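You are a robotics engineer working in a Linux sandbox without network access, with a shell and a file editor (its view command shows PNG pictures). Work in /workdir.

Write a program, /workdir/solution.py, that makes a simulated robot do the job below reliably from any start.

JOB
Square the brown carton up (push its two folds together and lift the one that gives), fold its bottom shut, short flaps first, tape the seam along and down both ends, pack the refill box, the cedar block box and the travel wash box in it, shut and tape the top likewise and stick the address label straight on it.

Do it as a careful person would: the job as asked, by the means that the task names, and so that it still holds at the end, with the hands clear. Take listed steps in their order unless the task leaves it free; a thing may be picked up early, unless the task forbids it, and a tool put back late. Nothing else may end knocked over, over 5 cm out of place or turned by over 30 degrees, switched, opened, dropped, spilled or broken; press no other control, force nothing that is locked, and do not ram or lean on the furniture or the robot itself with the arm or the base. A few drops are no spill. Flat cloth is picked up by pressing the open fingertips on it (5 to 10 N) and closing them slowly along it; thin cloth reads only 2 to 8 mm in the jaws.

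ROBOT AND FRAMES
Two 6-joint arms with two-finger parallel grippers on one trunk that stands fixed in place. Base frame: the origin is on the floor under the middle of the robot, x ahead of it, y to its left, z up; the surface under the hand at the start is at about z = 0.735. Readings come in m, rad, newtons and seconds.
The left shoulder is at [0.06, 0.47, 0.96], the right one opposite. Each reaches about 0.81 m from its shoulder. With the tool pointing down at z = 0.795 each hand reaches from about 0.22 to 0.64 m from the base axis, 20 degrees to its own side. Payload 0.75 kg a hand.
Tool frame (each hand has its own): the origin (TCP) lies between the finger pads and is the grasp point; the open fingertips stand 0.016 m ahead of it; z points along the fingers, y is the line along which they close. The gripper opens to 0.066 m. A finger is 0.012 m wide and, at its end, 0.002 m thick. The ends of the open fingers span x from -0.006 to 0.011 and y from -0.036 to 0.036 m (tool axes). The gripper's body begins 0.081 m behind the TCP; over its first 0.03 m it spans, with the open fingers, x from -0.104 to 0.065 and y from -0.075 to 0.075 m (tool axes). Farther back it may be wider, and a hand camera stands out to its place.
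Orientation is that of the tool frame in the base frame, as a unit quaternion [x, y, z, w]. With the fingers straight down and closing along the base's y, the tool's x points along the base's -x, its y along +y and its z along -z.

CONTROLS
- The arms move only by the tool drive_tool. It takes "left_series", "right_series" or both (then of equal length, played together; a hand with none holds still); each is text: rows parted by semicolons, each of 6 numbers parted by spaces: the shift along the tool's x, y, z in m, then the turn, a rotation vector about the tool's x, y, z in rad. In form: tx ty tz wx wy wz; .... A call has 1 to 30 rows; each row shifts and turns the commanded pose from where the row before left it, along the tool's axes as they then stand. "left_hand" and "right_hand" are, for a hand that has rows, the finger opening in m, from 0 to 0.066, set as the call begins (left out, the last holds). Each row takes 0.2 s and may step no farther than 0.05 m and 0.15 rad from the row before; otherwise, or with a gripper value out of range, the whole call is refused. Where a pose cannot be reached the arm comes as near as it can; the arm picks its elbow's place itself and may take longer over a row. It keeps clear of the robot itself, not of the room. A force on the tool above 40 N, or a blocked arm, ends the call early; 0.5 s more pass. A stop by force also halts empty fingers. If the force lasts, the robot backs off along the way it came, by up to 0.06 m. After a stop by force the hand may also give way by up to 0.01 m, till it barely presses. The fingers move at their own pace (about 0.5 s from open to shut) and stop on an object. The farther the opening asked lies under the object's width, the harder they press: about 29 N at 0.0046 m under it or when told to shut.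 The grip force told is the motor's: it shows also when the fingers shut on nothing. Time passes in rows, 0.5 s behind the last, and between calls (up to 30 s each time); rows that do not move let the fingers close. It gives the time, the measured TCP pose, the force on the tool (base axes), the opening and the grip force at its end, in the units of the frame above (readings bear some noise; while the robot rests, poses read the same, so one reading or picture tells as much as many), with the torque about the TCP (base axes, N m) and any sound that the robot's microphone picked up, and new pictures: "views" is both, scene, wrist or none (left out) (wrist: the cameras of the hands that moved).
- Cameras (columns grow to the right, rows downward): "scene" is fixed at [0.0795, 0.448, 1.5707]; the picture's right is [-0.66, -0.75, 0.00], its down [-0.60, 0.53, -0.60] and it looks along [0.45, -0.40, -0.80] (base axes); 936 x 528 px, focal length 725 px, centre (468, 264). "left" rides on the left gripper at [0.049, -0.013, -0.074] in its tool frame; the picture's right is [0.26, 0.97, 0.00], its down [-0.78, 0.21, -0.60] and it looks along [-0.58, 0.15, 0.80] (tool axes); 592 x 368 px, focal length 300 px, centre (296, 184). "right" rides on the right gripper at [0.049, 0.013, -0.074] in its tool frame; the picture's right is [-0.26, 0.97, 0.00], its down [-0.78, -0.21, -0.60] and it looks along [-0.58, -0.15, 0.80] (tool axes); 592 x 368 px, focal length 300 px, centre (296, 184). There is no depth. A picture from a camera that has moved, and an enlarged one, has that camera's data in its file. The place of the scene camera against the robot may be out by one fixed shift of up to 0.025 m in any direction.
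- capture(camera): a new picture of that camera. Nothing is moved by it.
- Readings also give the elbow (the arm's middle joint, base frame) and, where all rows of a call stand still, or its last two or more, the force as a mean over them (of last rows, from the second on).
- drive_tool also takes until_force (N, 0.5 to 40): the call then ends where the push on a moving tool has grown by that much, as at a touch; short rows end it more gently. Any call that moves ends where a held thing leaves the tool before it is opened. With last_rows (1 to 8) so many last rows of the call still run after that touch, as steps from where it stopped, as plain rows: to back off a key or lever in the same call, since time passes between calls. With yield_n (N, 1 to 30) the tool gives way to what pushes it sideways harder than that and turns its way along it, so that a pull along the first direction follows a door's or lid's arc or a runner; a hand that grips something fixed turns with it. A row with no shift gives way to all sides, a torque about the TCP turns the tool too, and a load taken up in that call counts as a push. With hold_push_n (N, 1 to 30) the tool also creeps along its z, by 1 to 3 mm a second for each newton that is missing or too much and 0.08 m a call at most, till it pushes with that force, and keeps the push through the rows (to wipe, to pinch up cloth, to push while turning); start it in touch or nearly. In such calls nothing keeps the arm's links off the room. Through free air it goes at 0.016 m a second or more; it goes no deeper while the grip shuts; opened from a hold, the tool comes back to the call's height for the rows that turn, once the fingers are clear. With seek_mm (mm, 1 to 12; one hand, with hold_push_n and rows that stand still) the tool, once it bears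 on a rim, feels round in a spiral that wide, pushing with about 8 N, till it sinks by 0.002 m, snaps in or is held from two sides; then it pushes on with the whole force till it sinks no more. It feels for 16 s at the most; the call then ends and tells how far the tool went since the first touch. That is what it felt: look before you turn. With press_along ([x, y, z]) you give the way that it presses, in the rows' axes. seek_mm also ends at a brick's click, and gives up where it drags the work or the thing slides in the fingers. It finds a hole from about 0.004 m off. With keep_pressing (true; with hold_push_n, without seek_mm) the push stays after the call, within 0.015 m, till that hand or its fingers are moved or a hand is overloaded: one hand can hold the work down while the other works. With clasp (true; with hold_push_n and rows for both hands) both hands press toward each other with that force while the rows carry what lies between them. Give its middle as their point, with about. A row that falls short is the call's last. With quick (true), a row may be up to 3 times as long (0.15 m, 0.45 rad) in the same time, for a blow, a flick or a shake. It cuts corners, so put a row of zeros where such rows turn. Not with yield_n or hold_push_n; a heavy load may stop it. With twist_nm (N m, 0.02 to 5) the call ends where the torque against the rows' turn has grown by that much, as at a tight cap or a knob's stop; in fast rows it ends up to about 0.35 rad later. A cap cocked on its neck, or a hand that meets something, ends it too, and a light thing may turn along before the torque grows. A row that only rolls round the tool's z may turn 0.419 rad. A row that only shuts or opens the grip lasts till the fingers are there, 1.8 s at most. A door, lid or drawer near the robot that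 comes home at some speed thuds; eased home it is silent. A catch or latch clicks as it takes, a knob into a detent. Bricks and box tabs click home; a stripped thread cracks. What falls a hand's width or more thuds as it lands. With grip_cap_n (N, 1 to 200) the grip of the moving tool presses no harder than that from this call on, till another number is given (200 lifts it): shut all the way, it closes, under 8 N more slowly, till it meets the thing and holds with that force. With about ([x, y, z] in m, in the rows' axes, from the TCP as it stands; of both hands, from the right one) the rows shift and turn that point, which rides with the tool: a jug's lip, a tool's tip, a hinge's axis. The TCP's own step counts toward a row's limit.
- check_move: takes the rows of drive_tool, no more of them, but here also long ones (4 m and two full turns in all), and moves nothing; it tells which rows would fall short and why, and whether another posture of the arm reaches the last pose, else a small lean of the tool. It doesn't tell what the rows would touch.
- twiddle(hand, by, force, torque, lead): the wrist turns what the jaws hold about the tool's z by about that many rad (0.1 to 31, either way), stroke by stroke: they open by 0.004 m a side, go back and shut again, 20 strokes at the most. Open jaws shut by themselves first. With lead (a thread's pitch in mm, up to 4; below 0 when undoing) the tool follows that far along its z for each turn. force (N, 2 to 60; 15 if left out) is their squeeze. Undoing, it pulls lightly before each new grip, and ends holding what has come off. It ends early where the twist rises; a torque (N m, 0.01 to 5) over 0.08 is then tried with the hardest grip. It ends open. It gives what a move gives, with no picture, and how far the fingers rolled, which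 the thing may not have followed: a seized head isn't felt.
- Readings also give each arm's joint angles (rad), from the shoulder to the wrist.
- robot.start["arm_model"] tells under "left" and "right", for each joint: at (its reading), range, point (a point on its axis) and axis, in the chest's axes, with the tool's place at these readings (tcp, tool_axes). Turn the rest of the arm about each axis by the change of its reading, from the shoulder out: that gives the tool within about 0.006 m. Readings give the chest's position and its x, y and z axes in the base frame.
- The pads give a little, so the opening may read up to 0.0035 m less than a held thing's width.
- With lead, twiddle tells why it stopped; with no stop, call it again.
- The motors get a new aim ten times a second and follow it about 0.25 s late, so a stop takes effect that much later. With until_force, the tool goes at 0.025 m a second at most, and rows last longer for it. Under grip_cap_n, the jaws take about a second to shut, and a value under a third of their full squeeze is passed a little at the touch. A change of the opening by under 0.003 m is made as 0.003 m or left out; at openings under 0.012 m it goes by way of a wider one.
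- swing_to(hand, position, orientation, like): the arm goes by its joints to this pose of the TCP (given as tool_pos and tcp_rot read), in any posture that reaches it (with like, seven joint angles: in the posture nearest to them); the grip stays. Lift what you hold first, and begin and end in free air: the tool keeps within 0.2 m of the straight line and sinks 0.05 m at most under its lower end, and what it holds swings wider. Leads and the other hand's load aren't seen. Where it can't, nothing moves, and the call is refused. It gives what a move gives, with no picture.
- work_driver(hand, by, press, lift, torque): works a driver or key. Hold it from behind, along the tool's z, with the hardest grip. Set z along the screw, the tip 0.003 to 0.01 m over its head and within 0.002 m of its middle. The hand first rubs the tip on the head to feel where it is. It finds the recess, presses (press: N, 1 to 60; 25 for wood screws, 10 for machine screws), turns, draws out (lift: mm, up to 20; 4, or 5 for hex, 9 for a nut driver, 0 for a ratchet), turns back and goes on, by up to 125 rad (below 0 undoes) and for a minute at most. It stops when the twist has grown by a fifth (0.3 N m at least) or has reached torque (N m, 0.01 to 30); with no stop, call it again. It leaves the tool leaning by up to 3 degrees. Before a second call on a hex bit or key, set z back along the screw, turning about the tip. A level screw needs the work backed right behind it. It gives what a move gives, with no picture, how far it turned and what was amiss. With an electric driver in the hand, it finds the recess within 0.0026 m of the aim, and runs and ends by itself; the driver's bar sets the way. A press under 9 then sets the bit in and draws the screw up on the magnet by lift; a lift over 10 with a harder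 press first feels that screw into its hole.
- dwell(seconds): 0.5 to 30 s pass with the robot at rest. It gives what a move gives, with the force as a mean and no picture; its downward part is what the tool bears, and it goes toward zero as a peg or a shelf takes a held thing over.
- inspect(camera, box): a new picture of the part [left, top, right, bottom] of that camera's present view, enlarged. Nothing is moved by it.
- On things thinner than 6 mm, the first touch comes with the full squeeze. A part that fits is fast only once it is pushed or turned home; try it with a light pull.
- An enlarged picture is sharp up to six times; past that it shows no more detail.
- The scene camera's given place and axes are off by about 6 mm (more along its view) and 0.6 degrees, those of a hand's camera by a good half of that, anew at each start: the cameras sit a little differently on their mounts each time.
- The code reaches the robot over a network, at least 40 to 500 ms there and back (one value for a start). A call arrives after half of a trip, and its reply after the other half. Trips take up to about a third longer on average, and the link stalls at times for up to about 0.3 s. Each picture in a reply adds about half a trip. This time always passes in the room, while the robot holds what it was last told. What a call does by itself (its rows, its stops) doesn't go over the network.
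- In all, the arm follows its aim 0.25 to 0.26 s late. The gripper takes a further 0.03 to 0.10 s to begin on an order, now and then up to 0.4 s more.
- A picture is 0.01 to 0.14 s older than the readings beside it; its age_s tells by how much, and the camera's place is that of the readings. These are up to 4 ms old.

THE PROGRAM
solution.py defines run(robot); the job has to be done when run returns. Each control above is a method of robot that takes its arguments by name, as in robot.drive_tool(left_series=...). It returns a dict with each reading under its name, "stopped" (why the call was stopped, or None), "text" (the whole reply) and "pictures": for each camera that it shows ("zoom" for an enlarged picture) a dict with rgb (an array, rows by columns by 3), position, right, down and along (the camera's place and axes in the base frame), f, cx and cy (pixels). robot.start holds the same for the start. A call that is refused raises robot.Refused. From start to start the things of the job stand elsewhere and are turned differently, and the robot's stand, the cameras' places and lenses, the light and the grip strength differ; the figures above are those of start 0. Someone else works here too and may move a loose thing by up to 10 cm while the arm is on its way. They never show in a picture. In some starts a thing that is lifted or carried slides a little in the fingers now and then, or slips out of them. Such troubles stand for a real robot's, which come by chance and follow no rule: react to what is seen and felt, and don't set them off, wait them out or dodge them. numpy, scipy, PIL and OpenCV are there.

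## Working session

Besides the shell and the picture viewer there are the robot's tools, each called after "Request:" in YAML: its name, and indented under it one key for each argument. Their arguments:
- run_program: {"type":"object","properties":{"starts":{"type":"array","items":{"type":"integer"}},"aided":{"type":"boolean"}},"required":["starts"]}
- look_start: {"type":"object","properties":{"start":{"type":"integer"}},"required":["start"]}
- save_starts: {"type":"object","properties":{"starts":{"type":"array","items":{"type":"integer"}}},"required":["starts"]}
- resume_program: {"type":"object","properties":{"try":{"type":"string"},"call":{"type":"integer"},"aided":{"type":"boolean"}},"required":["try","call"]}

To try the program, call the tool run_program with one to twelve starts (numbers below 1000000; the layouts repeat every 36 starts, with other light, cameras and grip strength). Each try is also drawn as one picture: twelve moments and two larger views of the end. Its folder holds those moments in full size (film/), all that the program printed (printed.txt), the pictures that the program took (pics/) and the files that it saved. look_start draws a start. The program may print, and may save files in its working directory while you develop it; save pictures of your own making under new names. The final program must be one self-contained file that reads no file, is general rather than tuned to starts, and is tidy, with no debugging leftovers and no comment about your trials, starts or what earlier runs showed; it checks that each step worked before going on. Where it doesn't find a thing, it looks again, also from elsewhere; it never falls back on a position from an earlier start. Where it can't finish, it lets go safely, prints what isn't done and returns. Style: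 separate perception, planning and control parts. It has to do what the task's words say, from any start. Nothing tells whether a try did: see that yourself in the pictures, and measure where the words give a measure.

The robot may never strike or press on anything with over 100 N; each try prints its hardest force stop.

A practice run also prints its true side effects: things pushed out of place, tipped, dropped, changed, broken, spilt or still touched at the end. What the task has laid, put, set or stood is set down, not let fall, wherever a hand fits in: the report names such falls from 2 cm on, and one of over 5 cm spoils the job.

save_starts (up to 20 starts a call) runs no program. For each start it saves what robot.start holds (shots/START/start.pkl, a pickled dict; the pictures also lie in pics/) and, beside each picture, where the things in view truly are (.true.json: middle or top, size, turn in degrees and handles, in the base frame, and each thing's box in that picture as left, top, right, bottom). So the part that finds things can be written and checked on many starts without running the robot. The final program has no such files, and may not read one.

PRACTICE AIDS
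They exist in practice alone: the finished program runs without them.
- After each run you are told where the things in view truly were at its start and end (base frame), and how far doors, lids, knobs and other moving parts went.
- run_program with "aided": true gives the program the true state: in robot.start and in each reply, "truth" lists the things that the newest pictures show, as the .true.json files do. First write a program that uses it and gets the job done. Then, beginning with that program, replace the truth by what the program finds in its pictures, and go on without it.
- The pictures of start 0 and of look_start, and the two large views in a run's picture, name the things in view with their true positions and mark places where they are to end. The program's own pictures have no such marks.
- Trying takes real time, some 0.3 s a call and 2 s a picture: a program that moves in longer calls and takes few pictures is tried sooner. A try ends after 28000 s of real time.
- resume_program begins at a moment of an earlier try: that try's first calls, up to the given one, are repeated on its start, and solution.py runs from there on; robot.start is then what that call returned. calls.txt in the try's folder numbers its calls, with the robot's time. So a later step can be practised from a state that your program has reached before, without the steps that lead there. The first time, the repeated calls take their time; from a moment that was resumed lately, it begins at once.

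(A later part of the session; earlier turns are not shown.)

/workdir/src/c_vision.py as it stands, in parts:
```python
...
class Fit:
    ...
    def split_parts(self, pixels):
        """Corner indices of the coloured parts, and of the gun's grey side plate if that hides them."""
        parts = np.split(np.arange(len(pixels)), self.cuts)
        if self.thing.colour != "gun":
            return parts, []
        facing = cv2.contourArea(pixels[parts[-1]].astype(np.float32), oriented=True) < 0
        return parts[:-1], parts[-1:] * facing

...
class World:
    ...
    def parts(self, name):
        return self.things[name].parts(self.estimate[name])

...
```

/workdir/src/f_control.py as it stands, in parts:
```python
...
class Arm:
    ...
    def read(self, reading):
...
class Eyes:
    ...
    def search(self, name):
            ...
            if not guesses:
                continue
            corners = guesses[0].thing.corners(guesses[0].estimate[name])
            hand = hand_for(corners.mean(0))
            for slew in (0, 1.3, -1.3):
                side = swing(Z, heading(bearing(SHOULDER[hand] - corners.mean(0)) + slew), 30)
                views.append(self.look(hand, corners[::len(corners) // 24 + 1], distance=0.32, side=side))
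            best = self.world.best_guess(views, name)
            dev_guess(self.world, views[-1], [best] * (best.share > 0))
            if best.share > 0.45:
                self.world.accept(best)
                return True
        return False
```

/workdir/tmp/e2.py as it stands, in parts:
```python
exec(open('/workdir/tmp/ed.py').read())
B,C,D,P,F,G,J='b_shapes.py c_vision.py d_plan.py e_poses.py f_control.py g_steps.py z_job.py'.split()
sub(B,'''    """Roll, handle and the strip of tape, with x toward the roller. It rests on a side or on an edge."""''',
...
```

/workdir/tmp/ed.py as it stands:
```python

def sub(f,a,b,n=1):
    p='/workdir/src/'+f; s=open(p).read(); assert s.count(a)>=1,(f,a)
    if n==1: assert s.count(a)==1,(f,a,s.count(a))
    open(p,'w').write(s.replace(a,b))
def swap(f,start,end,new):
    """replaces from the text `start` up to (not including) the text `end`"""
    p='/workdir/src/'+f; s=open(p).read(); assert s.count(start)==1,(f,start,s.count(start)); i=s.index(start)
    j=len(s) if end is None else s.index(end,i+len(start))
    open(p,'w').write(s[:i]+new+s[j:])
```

```bash
cd /workdir && python3 - <<'E'
exec(open('tmp/ed.py').read())
sub('f_control.py','[best] * (best.share > 0)','[best] * int(best.share > 0)')
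sub('c_vision.py','return parts[:-1], parts[-1:] * facing','return parts[:-1], parts[-1:] if facing else []')
E
cat src/g_steps.py | sed -n 1,480p
```

```text
# ----------------------------------------------------------------------------
# The job
# ----------------------------------------------------------------------------
SURVEY_SPOTS = {"right": [(0.42, -0.4), (0.56, -0.3), (0.42, -0.08), (0.5, -0.25), (0.55, -0.05)],
                "left": [(0.42, 0.3), (0.55, 0.15), (0.4, 0.05), (0.55, 0.33), (0.55, 0.0)]}
# Heights over the table at which the left and the right fingertip are tried on the folds.
FOLD_HEIGHTS = [(0.0022, 0.0087), (0.0022, 0.0072), (0.0037, 0.0087), (0.0022, 0.0102), (0.001, 0.0072),
                (0.0037, 0.0072), (0.001, 0.0087), (0.0037, 0.0102)]
GENTLE_GRIP = 14


class Workbench:
    """What all steps share: the robot, the estimate of the things, and the plainest moves."""

    def __init__(self, robot):
        self.world = World()
        self.estimate = self.world.estimate
        self.control = Control(robot, self.world)
        self.arms, self.planner = self.control.arms, self.control.planner
        self.eyes = Eyes(self.control)
        self.layout = Layout(self.world, self.planner)
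        self.gun_home, self.gun_in_hand, self.gun_hung_from = None, GUN_IN_HAND, None
        self.packed, self.packed_anyhow = set(), False
        self.label_hold, self.label_laid = None, False
        self.stroked, self.joined = set(), set()

    def site(self, name="carton"):
        return Site(self.estimate[name], self.world.carton.stance)

    def park(self, hand):
        self.control.travel(hand, PARKED[hand])

    def approach(self, hand, name, pose_for, **options):
        """Brings a hand to a pose that goes by a thing, and looks from there whether the thing is still in place."""
        doubted = False
        for _ in range(5):
            wanted = pose_for()
            self.control.travel(hand, wanted, **options)
            self.control.stay([hand], 1)
            if not (self.eyes.glance(hand, name) or doubted):
                self.eyes.locate(name, hand)
                doubted = np.linalg.norm(pose_for().p - wanted.p) < 0.015
            elif step_count(wanted, pose_for(), 0.02, 0.15) == 1:
                self.control.move(hand, pose_for())
                self.control.settle(hand)
                return
        raise Failed(f"the {name} does not stay in one place")

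    def flap_angle(self, side):
        """How far the front (-1) or the back (1) long flap is folded in."""
        return max(np.degrees(self.estimate["carton"][5 + side]), 0)

    def expect_flaps(self, long, short, spread=0.08):
        """Takes up how the upper flaps now stand, and that the work may have nudged the carton."""
        flaps = np.radians([long[0], short, long[1], short])
        shear_spread = max(self.estimate.spread("carton")[3], 0.04)
        self.estimate.set("carton", np.r_[self.estimate["carton"][:4], flaps],
                          np.r_[0.006, 0.006, 0.03, shear_spread, np.where(flaps > 0.1, spread, 0.02)])

    def expect_carton(self, stance, place, shear, flaps, spread):
        self.world.carton.stance = stance
        self.estimate.set("carton", np.r_[place, np.radians(np.r_[shear, flaps])],
                          np.r_[spread, spread, 5 * spread, 0.07, np.full(4, 0.01)])
        self.world.known.add("carton")


class Survey(Workbench):
    def survey_views(self, distance):
        self.park("left")
        for hand, spots in SURVEY_SPOTS.items():
            for spot in spots:
                yield self.eyes.look(hand, TABLE_PATCH + vec(*spot, TABLE), 1, distance)
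            self.park(hand)
        yield self.control.capture("scene")

    def survey(self):
        """Finds all things, and learns the errors of the arms and the cameras from the clearest sightings first."""
        pictures = self.control.robot.start["pictures"]
        if not self.world.known:
            for hand in HANDS:
                self.world.find_fingers(self.control.view(pictures[hand], hand), self.arms[hand].opening)
            self.eyes.examine(self.control.view(pictures["scene"], "scene"), REGIONS, least=GOOD)
        for distance in (0.33, 0.37, 0.41):
            sightings = [(view, self.eyes.examine(view, REGIONS, least=GOOD, may_have_moved=view.camera in HANDS))
                         for view in self.survey_views(distance)]
            for view, found in sightings:
                found |= self.world.known & {"leaflet"}
                self.world.forget_play(view)
                self.eyes.examine(view, [name for name in REGIONS if name not in found],
                                  may_have_moved=view.camera in HANDS)
            if set(self.world.sought) <= {"leaflet"}:
                self.gun_home = self.estimate["gun"]
                return
        raise Failed("not found: " + ", ".join(sorted(self.world.sought)))


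class Handling(Workbench):
    """Taking up and setting down the boxes and the gun."""

    def holds(self, hand, width):
        return abs(self.arms[hand].opening - width + 0.001) < 0.005

    def take_box(self, name, hand, end, grasp):
        """Takes a box and lifts it a little; tells whether it is in the hand."""
        arm, control, size = self.arms[hand], self.control, BOX_SIZES[name]

        def state():
            return np.r_[self.estimate[name][:2], end[2] + wrap(self.estimate[name][2] - end[2], np.pi)]

        control.travel(hand, shifted(box_pose(end, grasp), 0.06 * Z), grip=WIDE_OPEN)
        control.stay([hand], 1)
        if not self.eyes.glance(hand, name):
            self.eyes.locate(name, hand)
            control.travel(hand, shifted(box_pose(end, grasp), 0.06 * Z))
        if np.linalg.norm(vec(1, 1, 0.1) * (state() - end)) > 0.015:
            return False
        pose = box_pose(state(), grasp)
        control.move(hand, shifted(pose, 0.04 * Z))
        control.settle(hand)
        if control.move(hand, pose, speed=0.015):
            control.settle(hand)
            control.grip(hand, 0, 8, GENTLE_GRIP)
        dev("box", name, grasp, arm.opening, arm.squeeze, arm.pose.p - pose.p)
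        if not any(self.holds(hand, width) for width in size[1:]):
            control.grip(hand, WIDE_OPEN)
            control.move(hand, shifted(pose, 0.07 * Z))
            self.estimate.loosen(name, [0.015, 0.015, 0.3])
            self.eyes.locate(name, hand)
            return False
        box = self.world.things[name]
        middle, forward = vec(*state()[:2], TABLE + box.height), heading(state()[2])
        self.world.things[name] = box.resting(int(np.argmin(np.abs(size[1:] - 0.001 - arm.opening))))
        arm.carry(name, [np.r_[(middle + side * (size[0] / 2 - 0.025) * forward - pose.p) @ pose.R, 0.033]
                         for side in (-1, 0, 1)])
        control.move(hand, shifted(pose, 0.06 * Z), speed=0.015)
        return True

    def move_box(self, name):
        """Carries a box to a free place; it may also find it elsewhere than it was thought to be."""
        hand, end, grasp, place = self.layout.box_move(name)
        if not self.take_box(name, hand, end, grasp):
            return
        self.estimate.set(name, place, [0.005, 0.005, 0.06])
        self.set_down(hand, box_pose(place, grasp._replace(rise=0)))
        if hand == "right":
            self.park(hand)

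    def set_down(self, hand, pose):
        """Lets go of what the hand holds at a pose, and looks where it then lies."""
        control, name = self.control, self.arms[hand].cargo
        control.travel(hand, shifted(pose, 0.06 * Z))
        control.settle(hand)
        control.move(hand, shifted(pose, -0.001 * Z), speed=0.012)
        self.arms[hand].carry(None)
        self.world.known.add(name)
        control.grip(hand, WIDE_OPEN, 3)
        control.move(hand, shifted(backed_off(pose, 0.05), 0.01 * Z), hold=1)
        if not self.eyes.glance(hand, name):
            self.eyes.locate(name, hand)

    def gun_is_at(self, state, tolerance):
        error = self.estimate["gun"] - state
        return np.hypot(np.hypot(*error[:2]), 0.1 * wrap(error[2])) < tolerance

    def take_gun(self):
        """Takes the gun by its handle and lifts it a little. Where someone has moved it to is its new home."""
        arm, control = self.arms["right"], self.control
        for attempt in range(4):
            expected = self.estimate["gun"]
            self.approach("right", "gun", lambda: shifted(gun_grasp(self.world.place("gun")), 0.06 * Z), grip=0.055)
            if not attempt and not self.gun_is_at(expected, 0.03):
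                self.gun_home = self.estimate["gun"]
            pose = gun_grasp(self.world.place("gun"))
            if control.move("right", pose, speed=0.02):
                control.settle("right")
                control.grip("right", 0, 5)
            dev("gun", arm.opening, arm.pose.p - pose.p)
            if self.holds("right", GUN_HANDLE):
                arm.carry("gun", GUN_BALLS, GUN_PAYLOAD)
                self.gun_hung_from = None
                control.move("right", shifted(pose, 0.05 * Z), speed=0.02)
                return
            control.grip("right", 0.055)
            control.move("right", shifted(pose, 0.06 * Z))
            self.estimate.loosen("gun", [0.01, 0.01, 0.1])
        raise Failed("the tape gun could not be taken")

    def lay_gun(self, state):
        """Lowers the gun from over its place and lets go of it."""
        arm, control = self.arms["right"], self.control
        pose = gun_grasp(self.world.things["gun"].pose(state))
        control.move("right", shifted(pose, 0.05 * Z), speed=0.02)
        control.settle("right")
        arm.payload = GUN_PAYLOAD._replace(weight=2)
        control.move("right", pose, speed=0.008)
        arm.carry(None)
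        control.grip("right", 0.055)
        self.estimate.set("gun", state, [0.008, 0.008, 0.06])
        self.world.known.add("gun")
        control.move("right", shifted(pose, 0.06 * Z), hold=1)
        self.eyes.locate("gun", "right")

    def put_gun_back(self):
        place = self.layout.gun_place(self.gun_home)
        self.control.travel("right", shifted(gun_grasp(self.world.things["gun"].pose(place)), 0.22 * Z - 0.03 * Y))
        self.lay_gun(place)

    def make_room(self):
        """Clears the places where the carton is going to be worked on."""
        place = self.layout.gun_place(self.gun_home)
        if np.linalg.norm(place - self.gun_home) > 1e-3 and not self.gun_is_at(place, 0.008):
            self.take_gun()
            self.lay_gun(self.layout.gun_place(self.gun_home))
            self.park("right")
        for _ in range(10):
            names = [name for name in BOX_SIZES if self.layout.in_the_way(name) or not self.layout.packing_hold(name)]
            if not names:
                return
            self.move_box(min(names, key=lambda name: np.linalg.norm(self.world.place(name).p - SHOULDER["left"])))
        raise Failed("the boxes could not be moved out of the way")


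class Erecting(Workbench):
    """From the flat carton to one that stands bottom up."""

    def draw_carton_near(self):
        """Slides the flat carton under two fingertips to where both hands can work on its folds."""
        control = self.control
        for _ in range(4):
            if np.linalg.norm(vec(1, 1, 0.2) * (self.layout.flat_place() - self.estimate["flat carton"])) < 0.016:
                return
            for hand in HANDS:
                self.approach(hand, "flat carton", lambda: self.site("flat carton").drag_finger(hand, 0.07), grip=0)
            here, there = self.site("flat carton"), Site(self.layout.flat_place())
            control.move_both({hand: here.drag_finger(hand, 0.018) for hand in HANDS}, speed=0.02)
            control.touch_down(HANDS)
            height = {hand: self.arms[hand].tips[2] - TABLE for hand in HANDS}
            control.stay(HANDS, 2, force={hand: -6 * Z for hand in HANDS})
            control.move_both({hand: [here.toward(there, share).drag_finger(hand, height[hand])
                                      for share in (0.25, 0.5, 0.75, 1, 1.1)] for hand in HANDS}, speed=0.01)
            dev("drag", there.state - here.state, height, [arm.pose.p - arm.aim.p for arm in self.arms.values()])
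            control.stay(HANDS, 1, force={hand: NO_FORCE for hand in HANDS})
            control.move_both({hand: there.drag_finger(hand, 0.09) for hand in HANDS}, hold=1)
            self.estimate.set("flat carton", there.state, [0.02, 0.02, 0.1])
            if not all([self.eyes.glance(hand, "flat carton") for hand in HANDS]):
                self.eyes.locate("flat carton", "left")
        raise Failed("the flat carton could not be drawn within reach")

    def square_up(self):
        control, outside = self.control, {"left": LEFT_FOLD - 0.018, "right": RIGHT_FOLD + 0.016}
        for heights in FOLD_HEIGHTS:
            self.draw_carton_near()
            for hand, opening in (("left", 0), ("right", WIDE_OPEN)):
                self.approach(hand, "flat carton", grip=opening,
                              pose_for=lambda: self.site("flat carton").fold_finger(hand, outside[hand], 0.06))
            site = self.site("flat carton")
            control.move_both({hand: site.fold_finger(hand, outside[hand], 0.009) for hand in HANDS}, speed=0.02)
            control.touch_down(HANDS)
            table = {hand: self.on_fold(site, hand)[2] for hand in HANDS}
            dev("table", table)
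            if (self.open_folds(site, {hand: table[hand] + height for hand, height in zip(HANDS, heights)})
                    and self.work_folds(site, table)):
                break
            control.stay(HANDS, 3, force={hand: NO_FORCE for hand in HANDS})
            control.move_both({hand: [site.fold_finger(hand, outside[hand] + 0.01 * MIRROR[hand], height)
                                      for height in (self.on_fold(site, hand)[2], 0.1)] for hand in HANDS}, speed=0.01)
            self.estimate.loosen("flat carton", [0.02, 0.02, 0.08])
        else:
            raise Failed("the carton's folds did not give")
        self.world.known.discard("flat carton")
        self.expect_carton("lying", np.r_[site.at(0.145, 0, 0)[:2], site.state[2]], 85, [0] * 4, 0.015)
        self.park("right")
        self.eyes.locate("carton", "left")
        if abs(np.degrees(self.estimate["carton"][3]) - 87) > 14:
            raise Failed("the carton did not stay square")

    def on_fold(self, site, hand):
        """Where the fingertip that works on a fold is, in the carton's axes."""
        arm = self.arms[hand]
        outer = arm.pose.R[:, 1] * np.sign(arm.pose.R[:, 1] @ site.along)
        return site.local(arm.tips + WIDE_OPEN / 2 * outer * (hand == "right"))

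    def open_folds(self, site, height):
        """Pushes the folds together and lifts the right one; tells whether it gave."""
        control = self.control

        def push(force, way):
            return {"left": force * unit(way), "right": -force * unit(way)}

        def gap():
            return np.linalg.norm(self.on_fold(site, "right") - self.on_fold(site, "left"))

        control.move_both({"left": site.fold_finger("left", LEFT_FOLD - 0.014, height["left"]),
                           "right": site.fold_finger("right", RIGHT_FOLD + 0.012, height["right"])}, speed=0.005)
        control.settle(*HANDS, tolerance=0.0007)
        control.move_both({"left": site.fold_finger("left", LEFT_FOLD - 0.002, height["left"]),
                           "right": site.fold_finger("right", RIGHT_FOLD, height["right"])}, speed=0.005)
        control.stay(HANDS, 4, force=push(10, site.along))
        shut = gap()
        dev("pressed", shut, [self.on_fold(site, hand) - height[hand] * Z for hand in HANDS])
        if shut < RIGHT_FOLD - LEFT_FOLD - 0.015:
            return False
        control.move("right", site.fold_finger("right", RIGHT_FOLD - 0.003, height["right"] + 0.04), speed=0.005)
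        for force in (14, 18, 22, 25):
            control.stay(HANDS, 7, force=push(force, site.along + 0.11 * Z))
            dev("push", force, shut - gap(), [self.on_fold(site, hand) - height[hand] * Z for hand in HANDS])
            if shut - gap() > 0.0022:
                return shut - gap() < 0.04
        return False

    def work_folds(self, site, table):
        """Opens the tube and folds it well past square, so that it springs back to square; tells whether it did."""
        control, left, side = self.control, self.arms["left"], 2 * HALF_WIDTH

        def right(angle, corner=RIGHT_FOLD, above=0.003):
            edge = side * swing(X, Z, angle)
            return site.fold_finger("right", corner + edge[0], table["right"] + above + edge[2])

        for angles, force, down in (((20, 25, 30), 11, 0), (range(35, 61, 5), 9, 0), (range(65, 86, 5), 6, 0),
                                    ((90, 96), 5, 7)):
            corners = [RIGHT_FOLD - side * max(np.cos(np.radians(angle)), 0) for angle in angles]
            way = unit(2 * HALF_LENGTH * site.along + side * swing(site.along, Z, angles[-1]))
            control.move_both({"left": [site.fold_finger("left", corner - 0.222, table["left"] + 0.0025, max(25, angle - 48))
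                                        for angle, corner in zip(angles, corners)],
                               "right": [right(angle, corner) for angle, corner in zip(angles, corners)]},
                              speed=0.012, force={"left": force * way, "right": -force * way - down * Z})
            dev("open", angles[-1], [arm.pose.p - arm.aim.p for arm in self.arms.values()], truth=True)
            if (left.pose.p - left.aim.p) @ site.along > 0.011:
                return False
        control.move("left", [site.fold_finger("left", *stop) for stop in ((-0.01, 0.02, 48), (-0.09, 0.1, 40), (-0.14, 0.2, 25))],
                     force=NO_FORCE)
        control.move("right", [right(angle) for angle in range(100, 121, 5)], speed=0.01, force=-3 * site.along - 8 * Z)
        control.move("right", [right(angle) for angle in (125, 130, 135, 140, 142)], speed=0.01, force=-site.along - 5 * Z)
        dev("over", self.arms["right"].pose.p - self.arms["right"].aim.p, truth=True)
        control.move("right", [right(angle, above=0.008) for angle in range(142, 84, -5)], speed=0.01, force=NO_FORCE)
        control.shift("right", 0.08 * Z + 0.04 * site.along)
        return True

    def flap_hinge(self):
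        """The middle of the hinge of the upper long bottom flap of the lying carton."""
        corner = 2 * HALF_WIDTH * swing(X, Z, np.degrees(self.estimate["carton"][3]))
        return self.site().at(corner[0], -LONG_HINGE, corner[2] + 1.5 * CARD)

    def stand_up(self):
        """Takes the lying carton by a bottom flap and stands it bottom up on the work spot."""
        control, arm = self.control, self.arms["left"]
        if self.world.carton.stance != "lying":
            self.eyes.locate("carton", "left")
            return
        for _ in range(4):
            self.approach("left", "carton", grip=WIDE_OPEN,
                          pose_for=lambda: backed_off(self.site().flap_pinch(self.flap_hinge() + 0.04 * Z, 15), 0.07))
            here, hinge = self.site(), self.flap_hinge()
            control.move("left", [backed_off(here.flap_pinch(hinge - 0.01 * Z, 15), back) for back in (0.055, 0)], speed=0.02)
            control.move("left", here.flap_pinch(hinge, 15), grip=0, hold=5)
            dev("pinch", arm.opening, arm.squeeze, truth=True)
            if 0.001 < arm.opening < 0.007:
                break
            control.grip("left", WIDE_OPEN)
            control.move("left", backed_off(arm.aim, 0.06))
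            self.estimate.loosen("carton", [0.01, 0.01, 0.05, 0.05, 0, 0, 0, 0])
        else:
            raise Failed("the carton's flap could not be taken")
        there, shear = Site(WORK_SPOT["bottom up"], "bottom up"), np.degrees(self.estimate["carton"][3])
        standing = there.at(HALF_WIDTH * np.cos(np.radians(shear)), HALF_WIDTH + CARD / 2, there.long_hinge)
        path = [here.toward(there, share).flap_pinch(flat(hinge + share * (standing - hinge)) + (TABLE + height) * Z, pitch)
                for share, height, pitch in ((0, 0.265, 42), (0.5, 0.28, 60), (1, 0.28, 80), (1, 0.27, 97), (1, 0.226, 97))]
        arm.carry("carton", [np.r_[(here.at(along, across, HALF_WIDTH) - arm.pose.p) @ arm.pose.R, 0.11]
                             for along in (-0.04, 0.04) for across in (-0.05, 0.06)])
        control.move("left", path, speed=0.015, turning=0.08)
        control.move("left", there.flap_pinch(standing, 90), speed=0.005)
        dev("stood", arm.opening, arm.pose.p - arm.aim.p)
        arm.carry(None)
        self.expect_carton("bottom up", there.state, shear, [0] * 4, 0.012)
        control.grip("left", 0.04)
        control.move("left", backed_off(arm.aim, 0.08))
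        self.eyes.locate("carton", "left")


class Turning(Workbench):
    """Moving the standing carton between the shut fingers of both hands."""

    def move_clasp(self, here, there, stops, force, **options):
        """Each stop is the share of the way from here to there, the height, the turn and the fingers' gap."""
        paths = {hand: [here.toward(there, share).clasp(hand, *stop) for share, *stop in stops] for hand in HANDS}
        inward = here.toward(there, stops[-1][0]).across
        self.control.move_both(paths, force={hand: force * MIRROR[hand] * inward for hand in HANDS}, **options)

    def clasp_carton(self, height):
        self.approach("left", "carton", lambda: self.site().clasp("left", self.site().top + 0.06, 0, 0.05), grip=0)
        self.approach("right", "carton", lambda: self.site().clasp("right", self.site().top + 0.11, 0, 0.03), grip=0,
                      flipped=True)
        here = self.site()
        self.move_clasp(here, here, [(0, height, 0, 0.018)], 0)
        self.control.settle(*HANDS)
        self.move_clasp(here, here, [(0, height, 0, 0)], 0, speed=0.008)
        self.move_clasp(here, here, [(0, height, 0, 0)], 12, hold=4)
        dev("clasp", [here.local(arm.tips) for arm in self.arms.values()], truth=True)
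        return here

    def release_clasp(self, here, there, height, turned):
        self.move_clasp(here, there, [(1, height + 0.002, turned, 0.005)], 0, hold=2)
        self.move_clasp(here, there, [(1, height + 0.044, turned, 0.018), (1, 0.3, turned, 0.03)], 0)
        self.estimate.set("carton", np.r_[there.state, self.estimate["carton"][3:]],
                          np.r_[0.012, 0.012, 0.07, self.estimate.spread("carton")[3:]])
        self.park("right")

    def turn_over(self):
        """Clasps the carton between the hands and rolls it upright."""
        if self.world.carton.stance == "upright":
            self.eyes.locate("carton", "left")
            return
        self.centre_carton()
        low = 0.12
        high = 2 * LONG_HINGE + FLAP + CARD - low
        here, there = self.clasp_carton(low), Site(WORK_SPOT["upright"], "upright")
        self.move_clasp(here, there, [(0, 0.2, 0, 0)], 12, speed=0.02)
        for angles in np.linspace(0, 183, 19)[1:].reshape(3, 6):
            self.move_clasp(here, there, [(angle / 183, 0.2, angle, 0) for angle in angles], 12)
            dev("turn", np.linalg.norm(self.arms["left"].tips - self.arms["right"].tips), truth=True)
        self.move_clasp(here, there, [(1, high + 0.02, 183, 0)], 12, speed=0.02)
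        self.move_clasp(here, there, [(1, high - 0.014, 183, 0)], 6, speed=0.008)
        dev("down", truth=True)
        self.expect_carton("upright", there.state, 90, [0] * 4, 0.012)
        self.release_clasp(here, there, high - 0.014, 183)
        self.eyes.locate("carton", "left")

    def work_spot(self):
        return Site(WORK_SPOT[self.world.carton.stance], self.world.carton.stance)

    def off_spot(self):
        return np.linalg.norm(vec(1, 1, 0.15) * (self.work_spot().state - self.site().state))

    def site_on_spot(self):
        if self.off_spot() > 0.025:
            raise Failed("the carton is no longer on the work spot")
        return self.site()

    def centre_carton(self):
        """Brings the standing carton back to the work spot, if it has got away from there."""
        for _ in range(4):
            if self.off_spot() < 0.012:
                return
            there = self.work_spot()
            dev("centre", there.state - self.site().state)
            if self.flap_angle(1) < 15:
                self.draw_by_flap(there)
            else:
                self.carry_between_hands(there)
            self.estimate.set("carton", np.r_[there.state, self.estimate["carton"][3:]],
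                              np.r_[0.01, 0.01, 0.08, 0.04, self.estimate.spread("carton")[4:]])
            self.eyes.locate("carton", "left")
        raise Failed("the carton could not be brought back to the work spot")

    def draw_by_flap(self, there):
        """Slides the carton by its upright back flap."""
        control, arm = self.control, self.arms["left"]

        def pinch(site):
            shear = self.estimate["carton"][3]
            return site.flap_pinch(site.at(HALF_WIDTH * np.cos(shear), HALF_WIDTH + CARD / 2, site.long_hinge), 90, 15)

        self.approach("left", "carton", lambda: backed_off(pinch(self.site()), 0.07), grip=0.05)
        here = self.site()
        control.move("left", pinch(here), speed=0.02)
        control.grip("left", 0)
        control.move("left", [shifted(pinch(here.toward(there, share)), lift * Z)
                              for share, lift in ((0, 0.003), (0.5, 0.003), (1, 0.003), (1, 0))], speed=0.008, turning=0.05)
        control.settle("left")
        control.grip("left", 0.04)
        control.move("left", backed_off(arm.aim, 0.08))

    def carry_between_hands(self, there):
        height = there.top - 0.025
        here = self.clasp_carton(height)
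        self.move_clasp(here, there, [(0, height + 0.006, 0, 0), (1, height + 0.006, 0, 0), (1, height, 0, 0)], 8, speed=0.008)
        self.release_clasp(here, there, height, 0)


class Folding(Turning):
```

```bash
cd /workdir && cat src/g_steps.py | sed -n 480,940p
```

```text
class Folding(Turning):
    """Shuts the four flaps that are uppermost."""

    def fold_short_flaps(self):
        for _ in range(3):
            self.centre_carton()
            self.push_short_flaps()
            if self.crease_short_flaps():
                return
        raise Failed("the short flaps do not stay shut")

    def push_short_flaps(self):
        """Folds both short flaps in at once, so that the carton is not pushed away."""
        control, opening = self.control, 0.04
        for hand in HANDS:
            self.approach(hand, "carton", lambda: self.site().short_flap_pad(hand, 0, 0.12, 0.015, 0, opening), grip=opening)
        site = self.site_on_spot()
        control.move_both({hand: site.short_flap_pad(hand, 0, 0.052, 0.015, 0, opening) for hand in HANDS}, speed=0.02)
        control.settle(*HANDS)
        for angles in ((0, 10, 20), (30, 40, 50), (60, 70, 80, 90), (100, 110), (122,)):
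            force = np.interp(angles[-1], [0, 60], [2, 5])
            control.move_both({hand: [site.short_flap_pad(hand, angle, np.interp(angle, [70, 110], [0.052, 0.043]), 0.002,
                                                          np.interp(angle, [10, 100], [0, 48]), opening) for angle in angles]
                               for hand in HANDS}, speed=0.01,
                              force={hand: force * swing(-MIRROR[hand] * site.along, -Z, angles[-1]) for hand in HANDS})
            dev("short", angles[-1], [arm.pose.p - arm.aim.p for arm in self.arms.values()], truth=angles[-1] in (50, 122))
        control.move_both({hand: [site.short_flap_pad(hand, angle, 0.045, 0.008, 48, opening) for angle in (100, 80, 60)]
                           + [site.short_flap_pad(hand, 0, 0.09, 0.02, 30, opening)] for hand in HANDS},
                          speed=0.015, force={hand: NO_FORCE for hand in HANDS})
        self.expect_flaps((0, 0), 60)

    def crease_short_flaps(self):
        """Squeezes each short flap against its wall, after which it stays level; tells whether both were felt."""
        control = self.control
        control.move_both({hand: self.site().astride_end(hand, 0, 0.1) for hand in HANDS},
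                          grip={hand: WIDE_OPEN for hand in HANDS}, hold=1)
        for hand in HANDS:
            self.eyes.glance(hand, "carton")
        site = self.site()
        control.move_both({hand: site.astride_end(hand, 0.007, 0.05) for hand in HANDS})
        control.settle(*HANDS)
        control.move_both({hand: site.astride_end(hand, 0.007, -0.035) for hand in HANDS}, speed=0.012)
        dev("astride", [arm.pose.p - arm.aim.p for arm in self.arms.values()], truth=True)
        for rows in (5, 8):
            control.stay(HANDS, rows, grip={hand: 0.016 for hand in HANDS})
        dev("squeeze", [(arm.opening, arm.squeeze) for arm in self.arms.values()], truth=True)
        squeezed = all(arm.opening < 0.021 and arm.squeeze > 0.8 for arm in self.arms.values())
        control.stay(HANDS, 3, grip={hand: WIDE_OPEN for hand in HANDS})
        control.move_both({hand: site.astride_end(hand, 0.007, 0.11) for hand in HANDS}, speed=0.02)
        self.expect_flaps((0, 0), 91, 0.03)
        dev("creased", truth=True)
        self.park("right")
        self.eyes.locate("carton", "left")
        return squeezed

    def look_along_seam(self, hand):
        """A picture of the carton's top and of the end wall on the hand's side, in which both long flaps stand out."""
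        site, end = self.site(), MIRROR[hand]
        points = np.vstack([site.area((-0.03 * end, 0.113 * end), (-0.07, 0.07)) + site.top * Z,
                            site.area((0.113 * end,), (-0.06, 0.06)) + (site.top - 0.06) * Z])
        return self.eyes.look(hand, points, distance=0.26, side=swing(end * site.along, Z, 45))

    def pinch_long_flap(self, side):
        """Takes a long flap by its near end."""
        control, arm = self.control, self.arms["left"]

        def pinch():
            return self.site().end_pinch(side, self.flap_angle(side))

        for _ in range(3):
            self.approach("left", "carton", lambda: shifted(backed_off(pinch(), 0.06), 0.01 * Z), grip=0.04)
            control.move("left", [backed_off(pinch(), 0.035), pinch()], speed=0.02)
            control.grip("left", 0)
            dev("end pinch", side, self.flap_angle(side), arm.opening, arm.pose.p - arm.aim.p)
            if self.holds("left", CARD):
                return
            control.grip("left", 0.04)
            control.move("left", backed_off(arm.aim, 0.06))
            self.estimate.loosen("carton", [0.01, 0.01, 0.05, 0.05, 0.2, 0, 0.2, 0])
            self.eyes.locate("carton", "left")
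        raise Failed("a long flap could not be taken")

    def crease_long_flap(self, side):
        """The left hand bends a long flap and the right one presses it flat; it then stays half shut."""
        control, left, right = self.control, self.arms["left"], self.arms["right"]
        self.approach("right", "carton", lambda: self.site().long_flap_press(side, 70, 0.1), grip=0)
        self.site_on_spot()
        self.pinch_long_flap(side)
        site = self.site()
        most = max(angle for angle in range(50, 75, 2) if angle == 50 or room(
            "left", *arm_balls("left", postures("left", site.end_pinch(side, angle))[0], 0), FURNITURE) > 0.008)
        control.move("left", [site.end_pinch(side, angle) for angle in np.linspace(self.flap_angle(side), most, 8)],
                     turning=0.08)
        control.move("right", site.long_flap_press(side, most, 0.02))
        control.settle("right")
        inward = swing(-side * site.across, -Z, most)
        control.move("right", site.long_flap_press(side, most), speed=0.01, force=4 * inward)
        dev("crease", most, left.opening, left.pose.p - left.aim.p, right.pose.p - right.aim.p, truth=True)
        control.grip("left", 0.03, 2)
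        loose = shifted(left.aim, -0.01 * inward)
        control.move("left", [loose, shifted(backed_off(loose, 0.03), 0.005 * Z), shifted(backed_off(loose, 0.055), 0.03 * Z)],
                     speed=0.02)
        dev("let go", truth=True)
        control.move("right", site.long_flap_press(side, 90), speed=0.005, force=-11 * Z, hold=8)
        dev("flat", site.local(right.tips) - site.top * Z, truth=True)
        control.move("right", [site.long_flap_press(side, angle, 0.003) for angle in (75, 55)], speed=0.008, force=NO_FORCE)
        control.move("right", site.long_flap_press(side, 70, 0.1))
        self.expect_flaps([50 if flap == side else self.flap_angle(flap) for flap in (-1, 1)], 91, 0.12)
        dev("rest", truth=True)

    def fold_long_flaps(self):
        """Creases the long flaps until both stay half shut, from where one hand can press them down together."""
        self.centre_carton()
        for _ in range(3):
            sides = [side for side in (-1, 1) if self.flap_angle(side) < 45]
            if not sides:
                return
            for side in sides:
                self.crease_long_flap(side)
            self.eyes.locate("carton", "right")
            self.park("right")
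            self.approach("left", "carton", lambda: self.site().astride_seam(-0.01, 0, 0.08, 25), grip=0.055)
        raise Failed("the long flaps do not stay half shut")

    def hold_long_flaps(self):
        """Presses both long flaps shut with the left hand; they are half shut unless tape has joined them."""
        control = self.control
        self.approach("left", "carton", lambda: self.site().astride_seam(-0.01, 0, 0.08, 25), grip=0.055)
        site, joined = self.site_on_spot(), self.world.carton.stance in self.joined
        control.move("left", site.astride_seam(-0.01, 0, 0.05, 25))
        control.settle("left")
        control.move("left", site.astride_seam(-0.01, 0, 0.001, 25), speed=0.006, force=-20 * Z, hold=2)
        self.expect_flaps((89, 89), 91, 0.02)
        view = control.capture("left")
        self.eyes.examine(view, ["carton"])
        dev("held", site.local(self.arms["left"].tips) - site.top * Z, site.local(self.site().centre), truth=True)
        if not (joined or self.world.seam_is_shut(view)) or np.linalg.norm(self.site().centre - site.centre) > 0.013:
            raise Failed("the long flaps did not go down together")


class Taping(Handling, Folding):
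    """Runs the tape gun up the far end, along the seam and down the near end."""

    def roller_place(self, site):
        gun = compose(self.arms["right"].pose, self.gun_in_hand)
        return site.local(gun.p + gun.R @ GUN_ROLLER) - site.top * Z

    def roll_to(self, site, along, height, lean, roll=1.5, **options):
        self.control.move("right", site.roller(self.gun_in_hand, along, height, lean, roll),
                          **{"speed": 0.008, "turning": 0.06, **options})
        dev("  roll", "%.0f %.0f %.0f" % (1000 * along, 1000 * height, lean), (1000 * self.roller_place(site)).round().astype(int), "P", site.local(site.centre + self.arms["right"].push).round().astype(int), "rips", self.control.sounds.count("rip"), gun_truth(site))

    def roll_on_wall(self, site, along, *pose):
        """Rolls to a height on an end wall and presses hard enough for the tape; gives the aim along the carton."""
        inward = -np.sign(along)
        self.roll_to(site, along, *pose)
        while inward * self.arms["right"].push @ site.along < 5.2 and abs(along) > 0.06:
            along += 0.008 * inward
            self.roll_to(site, along, *pose)
        return along

    def roll_on_top(self, site, along, lean):
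        """Rolls along the top, aimed just under where the roller bears; gives how far it has sunk."""
        before = self.roller_place(site)[2]
        self.roll_to(site, along, np.clip(before - 0.003, -0.015, 0.025), lean, force=-7 * Z)
        return before - self.roller_place(site)[2]

    def steady_carton(self, site, across, force):
        self.control.move("left", site.side_hold(0.025, across, 0.02))
        self.control.settle("left")
        self.control.move("left", site.side_hold(0.025, across, 0.004), speed=0.01)
        self.control.stay(["left"], 3, force={"left": -force * Z})

    def lift_left_hand(self):
        self.control.stay(["left"], 2, force={"left": NO_FORCE})
        self.control.shift("left", 0.025 * Z, speed=0.015)

    def fetch_gun(self):
        """Takes the gun, lets it sag to its stop in the jaws, and shows it to the left hand's camera."""
        control, arm, site = self.control, self.arms["right"], self.site()
        self.take_gun()
        control.shift("right", 0.04 * Z)
        control.grip("right", 0, 5, GENTLE_GRIP)
        control.grip("right", 0, 3)
        control.shift("right", 0.16 * Z - 0.04 * Y)
        control.travel("right", site.roller(GUN_IN_HAND, 0.165, 0.05, 18, 3))
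        self.estimate.set("held gun", 0, HeldGun.SPREAD)
        gun, sightings = compose(arm.pose, GUN_IN_HAND), 0
        points = np.vstack([gun.p + block(vec(0.18, 0.08, 0.1), 0.07 * X) @ gun.R.T,
                            site.area((0.05,), (-0.075, 0.075)) + site.top * Z])
        for slew in (0, 40, 15, 55):
            view = self.eyes.look("left", points, distance=0.27, side=swing(swing(-site.along, site.across, slew), Z, 25))
            self.eyes.examine(view, ["carton"])
            sightings += self.world.find_held_gun(view, arm.pose)
            dev_seen(self.world, view, ["held gun"], ["held gun"])
            dev("held gun", sightings, self.estimate["held gun"], self.estimate.spread("held gun"))
            if sightings == 2:
                break
        self.gun_in_hand = self.world.things["held gun"].in_hand(self.estimate["held gun"])

    def tape_far_end(self, site):
        """Starts the tape on the far wall and rolls up over the edge."""
        self.roll_to(site, 0.155, 0.045, 18, 3)
        self.control.settle("right")
        self.roll_to(site, 0.15, -0.03, 32, speed=0.02)
        along = 0.094
        for height in (-0.03, -0.018, -0.006):
            along = self.roll_on_wall(site, along, height, 39)
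        for height in np.arange(0.002, 0.06, 0.005):
            self.roll_to(site, along, height, 39)
            if height > 0.01 and self.roller_place(site)[0] < along + 0.01:
                break
        self.roll_to(site, 0.08, height, 14)

    def tape_seam(self, site):
        """Rolls along the seam until the roller drops off the near edge; gives where that is."""
        self.roll_to(site, 0.08, 0.009, 14, speed=0.005)
        for along in (0.08, 0.08, 0.07, 0.058, 0.045):
            self.roll_on_top(site, along, 13)
        self.lift_left_hand()
        self.control.move("left", site.astride_seam(-0.055, 0.01, 0.05))
        self.control.travel("left", site.side_hold(-0.04, 0.085, 0.045))
        self.steady_carton(site, 0.058, 15)
        for along, lean in ((0.02, 5), (-0.005, -5), (-0.03, -15), (-0.055, -25), (-0.075, -33)):
            self.roll_on_top(site, along, lean)
        top = self.roller_place(site)[2]
        for along in np.arange(-0.083, -0.16, -0.008):
            self.roll_to(site, along, top - 0.003, -33)
            if self.roller_place(site)[2] < top - 0.007:
                break
        return along - 0.008, top - 0.018

    def tape_near_end(self, site, edge, height):
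        """Rolls down the near wall, and tips the gun and draws it off so that its blade cuts the tape."""
        self.roll_to(site, edge, height, -48, 7, force=NO_FORCE)
        self.lift_left_hand()
        self.steady_carton(site, 0, 22)
        self.roll_to(site, edge, height, -68, 11)
        along = edge + 0.03
        for drop in (0, 0.012, 0.024, 0.036):
            along = self.roll_on_wall(site, along, height - drop, -68, 11)
        cuts, height = self.control.sounds.count("snap"), height - 0.036
        for along, lean in ((along, -56), (along, -48), (along, -40), (-0.14, -35), (-0.175, -30)):
            if self.control.sounds.count("snap") == cuts:
                self.roll_to(site, along, height, lean, 9, speed=0.012)
        self.control.move("right", [site.roller(self.gun_in_hand, *stop) for stop in (
            (min(along, -0.15), height + 0.01, -38, 9), (-0.17, 0.04, -30, 10), (-0.12, 0.11, -20, 12))], speed=0.02)

    def run_tape(self):
        """One stroke with the gun, which is then laid back."""
        control, site = self.control, self.site()
        control.sounds.clear()
        self.stroked.add(site.stance)
        self.tape_far_end(site)
        self.tape_near_end(site, *self.tape_seam(site))
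        dev("tape", control.sounds.count("rip"), control.sounds.count("snap"), truth=True)
        self.lift_left_hand()
        control.shift("left", 0.07 * Z + 0.08 * unit(flat(SHOULDER["left"] - site.centre)))
        self.put_gun_back()

    def taped_spots(self):
        """Looks at the carton from both ends, and tells for each spot of the seam and the ends whether tape shows."""
        taped = np.zeros(len(TAPE_SPOTS), bool)
        for hand in 2 * HANDS[::-1]:
            self.park(OTHER[hand])
            self.expect_flaps((80, 80), 91, 0.3)
            self.eyes.locate("carton", hand)
            view = self.look_along_seam(hand)
            self.expect_flaps((80, 80), 91, 0.3)
            self.eyes.examine(view, ["carton"])
            contrast = self.world.tape_contrast(view)
            dev("taped", self.flap_angle(-1), self.flap_angle(1), [int(1000 * contrast.get(spot, -0.009)) for spot in range(13)])
            taped[[spot for spot in contrast if contrast[spot] > 0.06]] = True
            if taped.all():
                break
        return taped

    def is_taped(self):
        """Tells whether tape shows all along the seam and on both ends, and takes up how the flaps stand."""
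        taped = self.taped_spots()
        if taped[1:-1].sum() > 4:
            self.joined.add(self.world.carton.stance)
            self.expect_flaps((90, 90), 91, 0.02)
        else:
            self.expect_flaps((54, 54), 91, 0.15)
        if not taped.all():
            self.eyes.locate("carton", "left")
        return taped.all()

    def tape(self):
        if self.world.carton.stance in self.stroked and self.is_taped():
            return
        for _ in range(3):
            self.fold_long_flaps()
            self.fetch_gun()
            self.hold_long_flaps()
            self.run_tape()
            if self.is_taped():
                return
        raise Failed("the tape does not stick all along the seam")


class Filling(Handling, Folding):
    def pack(self):
        for name in PACKING:
            for _ in range(6):
                if name in self.packed:
                    break
                self.centre_carton()
                hold = self.layout.packing_hold(name)
                if hold is None:
                    self.move_box(name)
                elif self.take_box(name, "left", *hold):
                    self.put_in(name)
            if name not in self.packed:
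                raise Failed(f"the {name} could not be packed")

    def put_in(self, name):
        """Lowers the held box into the carton, with the hand along its diagonal, and checks that it is there."""
        control, arm, site = self.control, self.arms["left"], self.site()
        grasp, rail, upon = PACKING[name]
        lean, along = max(grasp.lean, 12), max(rail, -0.02)
        floor = 0.008 + max([0] + [2 * self.world.things[other].height + 0.002 for other in upon])

        def tips_over(height, lean=grasp.lean, along=rail):
            return site.inside(31, lean, along, floor + height + 0.107 * np.cos(np.radians(lean)))

        control.travel("left", site.inside(40, 12, -0.02, 0.385))
        control.move("left", site.inside(40, 12, -0.02, 0.24))
        control.settle("left")
        control.move("left", site.inside(40, 12, -0.02, 0.197), speed=0.01)
        dev("rail", site.local(arm.pose.p) - site.local(arm.aim.p), arm.felt[2], arm.opening)
        control.move("left", site.inside(31, lean, along, 0.197), turning=0.06)
        if self.packed_anyhow:
            control.lower_onto("left", tips_over(0.012))
        else:
            control.move("left", tips_over(0.04, lean, along), speed=0.01)
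            control.move("left", tips_over(0.03), speed=0.01, turning=0.06)
            control.move("left", tips_over(0.012), speed=0.005)
        dev("floor", site.local(arm.pose.p) - site.local(arm.aim.p), arm.felt[2], arm.opening, truth=True)
        arm.carry(None)
        control.grip("left", arm.opening + 0.013, 3)
        control.move("left", [shifted(arm.aim, 0.038 * Z), site.inside(31, lean, along, 0.2),
                              site.inside(31, lean, along, 0.36)], speed=0.015, hold=1)
        self.expect_flaps((0, 0), 0)
        self.eyes.locate("carton", "left")
        if not self.is_packed(name):
            self.world.lose(name, site.centre)
            if self.eyes.search(name):
                raise Failed(f"the {name} lies beside the carton")
            self.world.stop_seeking(name)
        self.packed.add(name)

    def is_packed(self, name):
        """Tells whether a box shows in the open carton; from straight above, glare may hide its colour."""
        for tilt in (0, 18, -18):
            site = self.site()
            view = self.eyes.look("left", site.area((-0.09, 0.09), (-0.05, 0.05)) + 0.1 * Z, distance=0.26,
                                  side=swing(Z, -site.along, tilt))
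            self.eyes.examine(view, ["carton"], may_have_moved=False)
            dev("packed", name, [self.world.seen_inside(view, other) for other in PACKING], box_truth(name, site))
            if self.world.seen_inside(view, name) > 0.06:
                return True
        return False


class Labelling(Workbench):
    def take_label(self, hold):
        """Pinches the label's free edge, peels it off the feeder and brings it over the carton."""
        control, arm = self.control, self.arms["right"]
        slope = np.tan(np.radians(hold.pitch))

        def pose(depth, height):
            return label_grasp(self.world.place("label"), hold, depth, height)

        self.approach("right", "label", lambda: pose(-0.02, 0.06), grip=0.03, flipped=hold.flipped)
        control.move("right", pose(-0.015, 0.02 * slope), speed=0.015)
        control.settle("right")
        control.move("right", pose(LABEL_DEPTH, -0.003 * slope), speed=0.008)
        control.settle("right")
        control.move("right", pose(LABEL_DEPTH, 0.018 * slope), grip=0, speed=0.002, hold=4)
        dev("label", hold, arm.opening, arm.squeeze)
        arm.carry("label", [vec(0, 0, 0.04, 0.05), vec(0, 0, 0.08, 0.06)])
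        self.world.known.add("label")
        control.move("right", [pose(0.002, 0.005 + 0.018 * slope), pose(-0.008, 0.025)], speed=0.004)
        control.move("right", [pose(-0.008, 0.06), pose(0, LABEL_LIFT)], speed=0.008)
        dev_zoom(arm.tips, 0.15)
        control.travel("right", self.site().label_hold(hold, 0, 0.15))
        self.estimate.loosen("label", [0.004, 0.004, 0.04])
        if self.eyes.examine(self.eyes.zoom(self.world.corners("label")), ["label"], least=GOOD, may_have_moved=False):
            arm.carry(None)
            raise Failed("the label stayed on the feeder")

    def dab(self, site, along):
        pose = site.astride_seam(along, LABEL_ACROSS, 0.002, 28)
        self.control.move("left", [shifted(pose, 0.02 * Z), pose], speed=0.01)
        self.control.stay(["left"], 3, force={"left": -8 * Z})

    def lift_finger(self):
        self.control.stay(["left"], 1, force={"left": NO_FORCE})
        self.control.shift("left", 0.02 * Z)

    def lay_label(self, hold):
        """Lowers the label's far end onto the carton, has the left hand stick that down, and lets go."""
        control = self.control
        self.approach("left", "carton", lambda: self.site().astride_seam(-0.11, LABEL_ACROSS, 0.07, 28), grip=0)
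        site = self.site()
        control.travel("right", site.label_hold(hold, 0, 0.15))
        control.move("right", site.label_hold(hold, -0.022, 0.09))
        control.settle("right")
        stops = (-0.022, 0.07), (-0.01, 0.05), (-0.004, 0.035), (0, 0.02), (0, 0.013)
        control.move("right", [site.label_hold(hold, *stop) for stop in stops], speed=0.005)
        self.arms["right"].carry(None)
        self.label_laid = True
        self.estimate.set("stuck label", np.r_[site.at(0, LABEL_ACROSS, 0)[:2], site.state[2]], [0.015, 0.015, 0.15])
        self.dab(site, -0.04)
        dev_zoom(site.at(0, 0, 0.15), 0.15)
        control.grip("right", 0.01, 3)
        control.move("right", site.label_hold(hold, 0.03, 0.016), speed=0.005)
        control.move("right", site.label_hold(hold, 0.05, 0.08))
        self.park("right")
        self.lift_finger()

    def stick_label(self):
        if self.label_laid:
            self.approach("left", "carton", lambda: self.site().astride_seam(-0.04, LABEL_ACROSS, 0.07, 28), grip=0)
        else:
            if not self.arms["right"].cargo:
                self.eyes.locate("carton", "right")
                self.label_hold = self.layout.label_hold()
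                self.take_label(self.label_hold)
            self.lay_label(self.label_hold)
        site = self.site()
        for along in (0, 0.04):
            self.dab(site, along)
            self.lift_finger()
        self.control.shift("left", 0.07 * Z - 0.03 * site.along)
        self.check_label()

    def check_label(self):
        self.world.known.add("stuck label")
        try:
            self.eyes.locate("stuck label", "left")
        except Failed:
            self.world.known.discard("stuck label")
            self.label_laid = False
            raise
        self.eyes.examine(self.control.capture("left"), ["carton"], may_have_moved=False)
        askew = np.degrees(wrap(self.estimate["stuck label"][2] - self.estimate["carton"][2], np.pi))
        dev("stuck", self.site().local(self.world.place("stuck label").p), askew, box_truth("address label", self.site()))
        if abs(askew) > 10:
            raise Failed(f"the label sticks {abs(askew):.0f} degrees askew")
```

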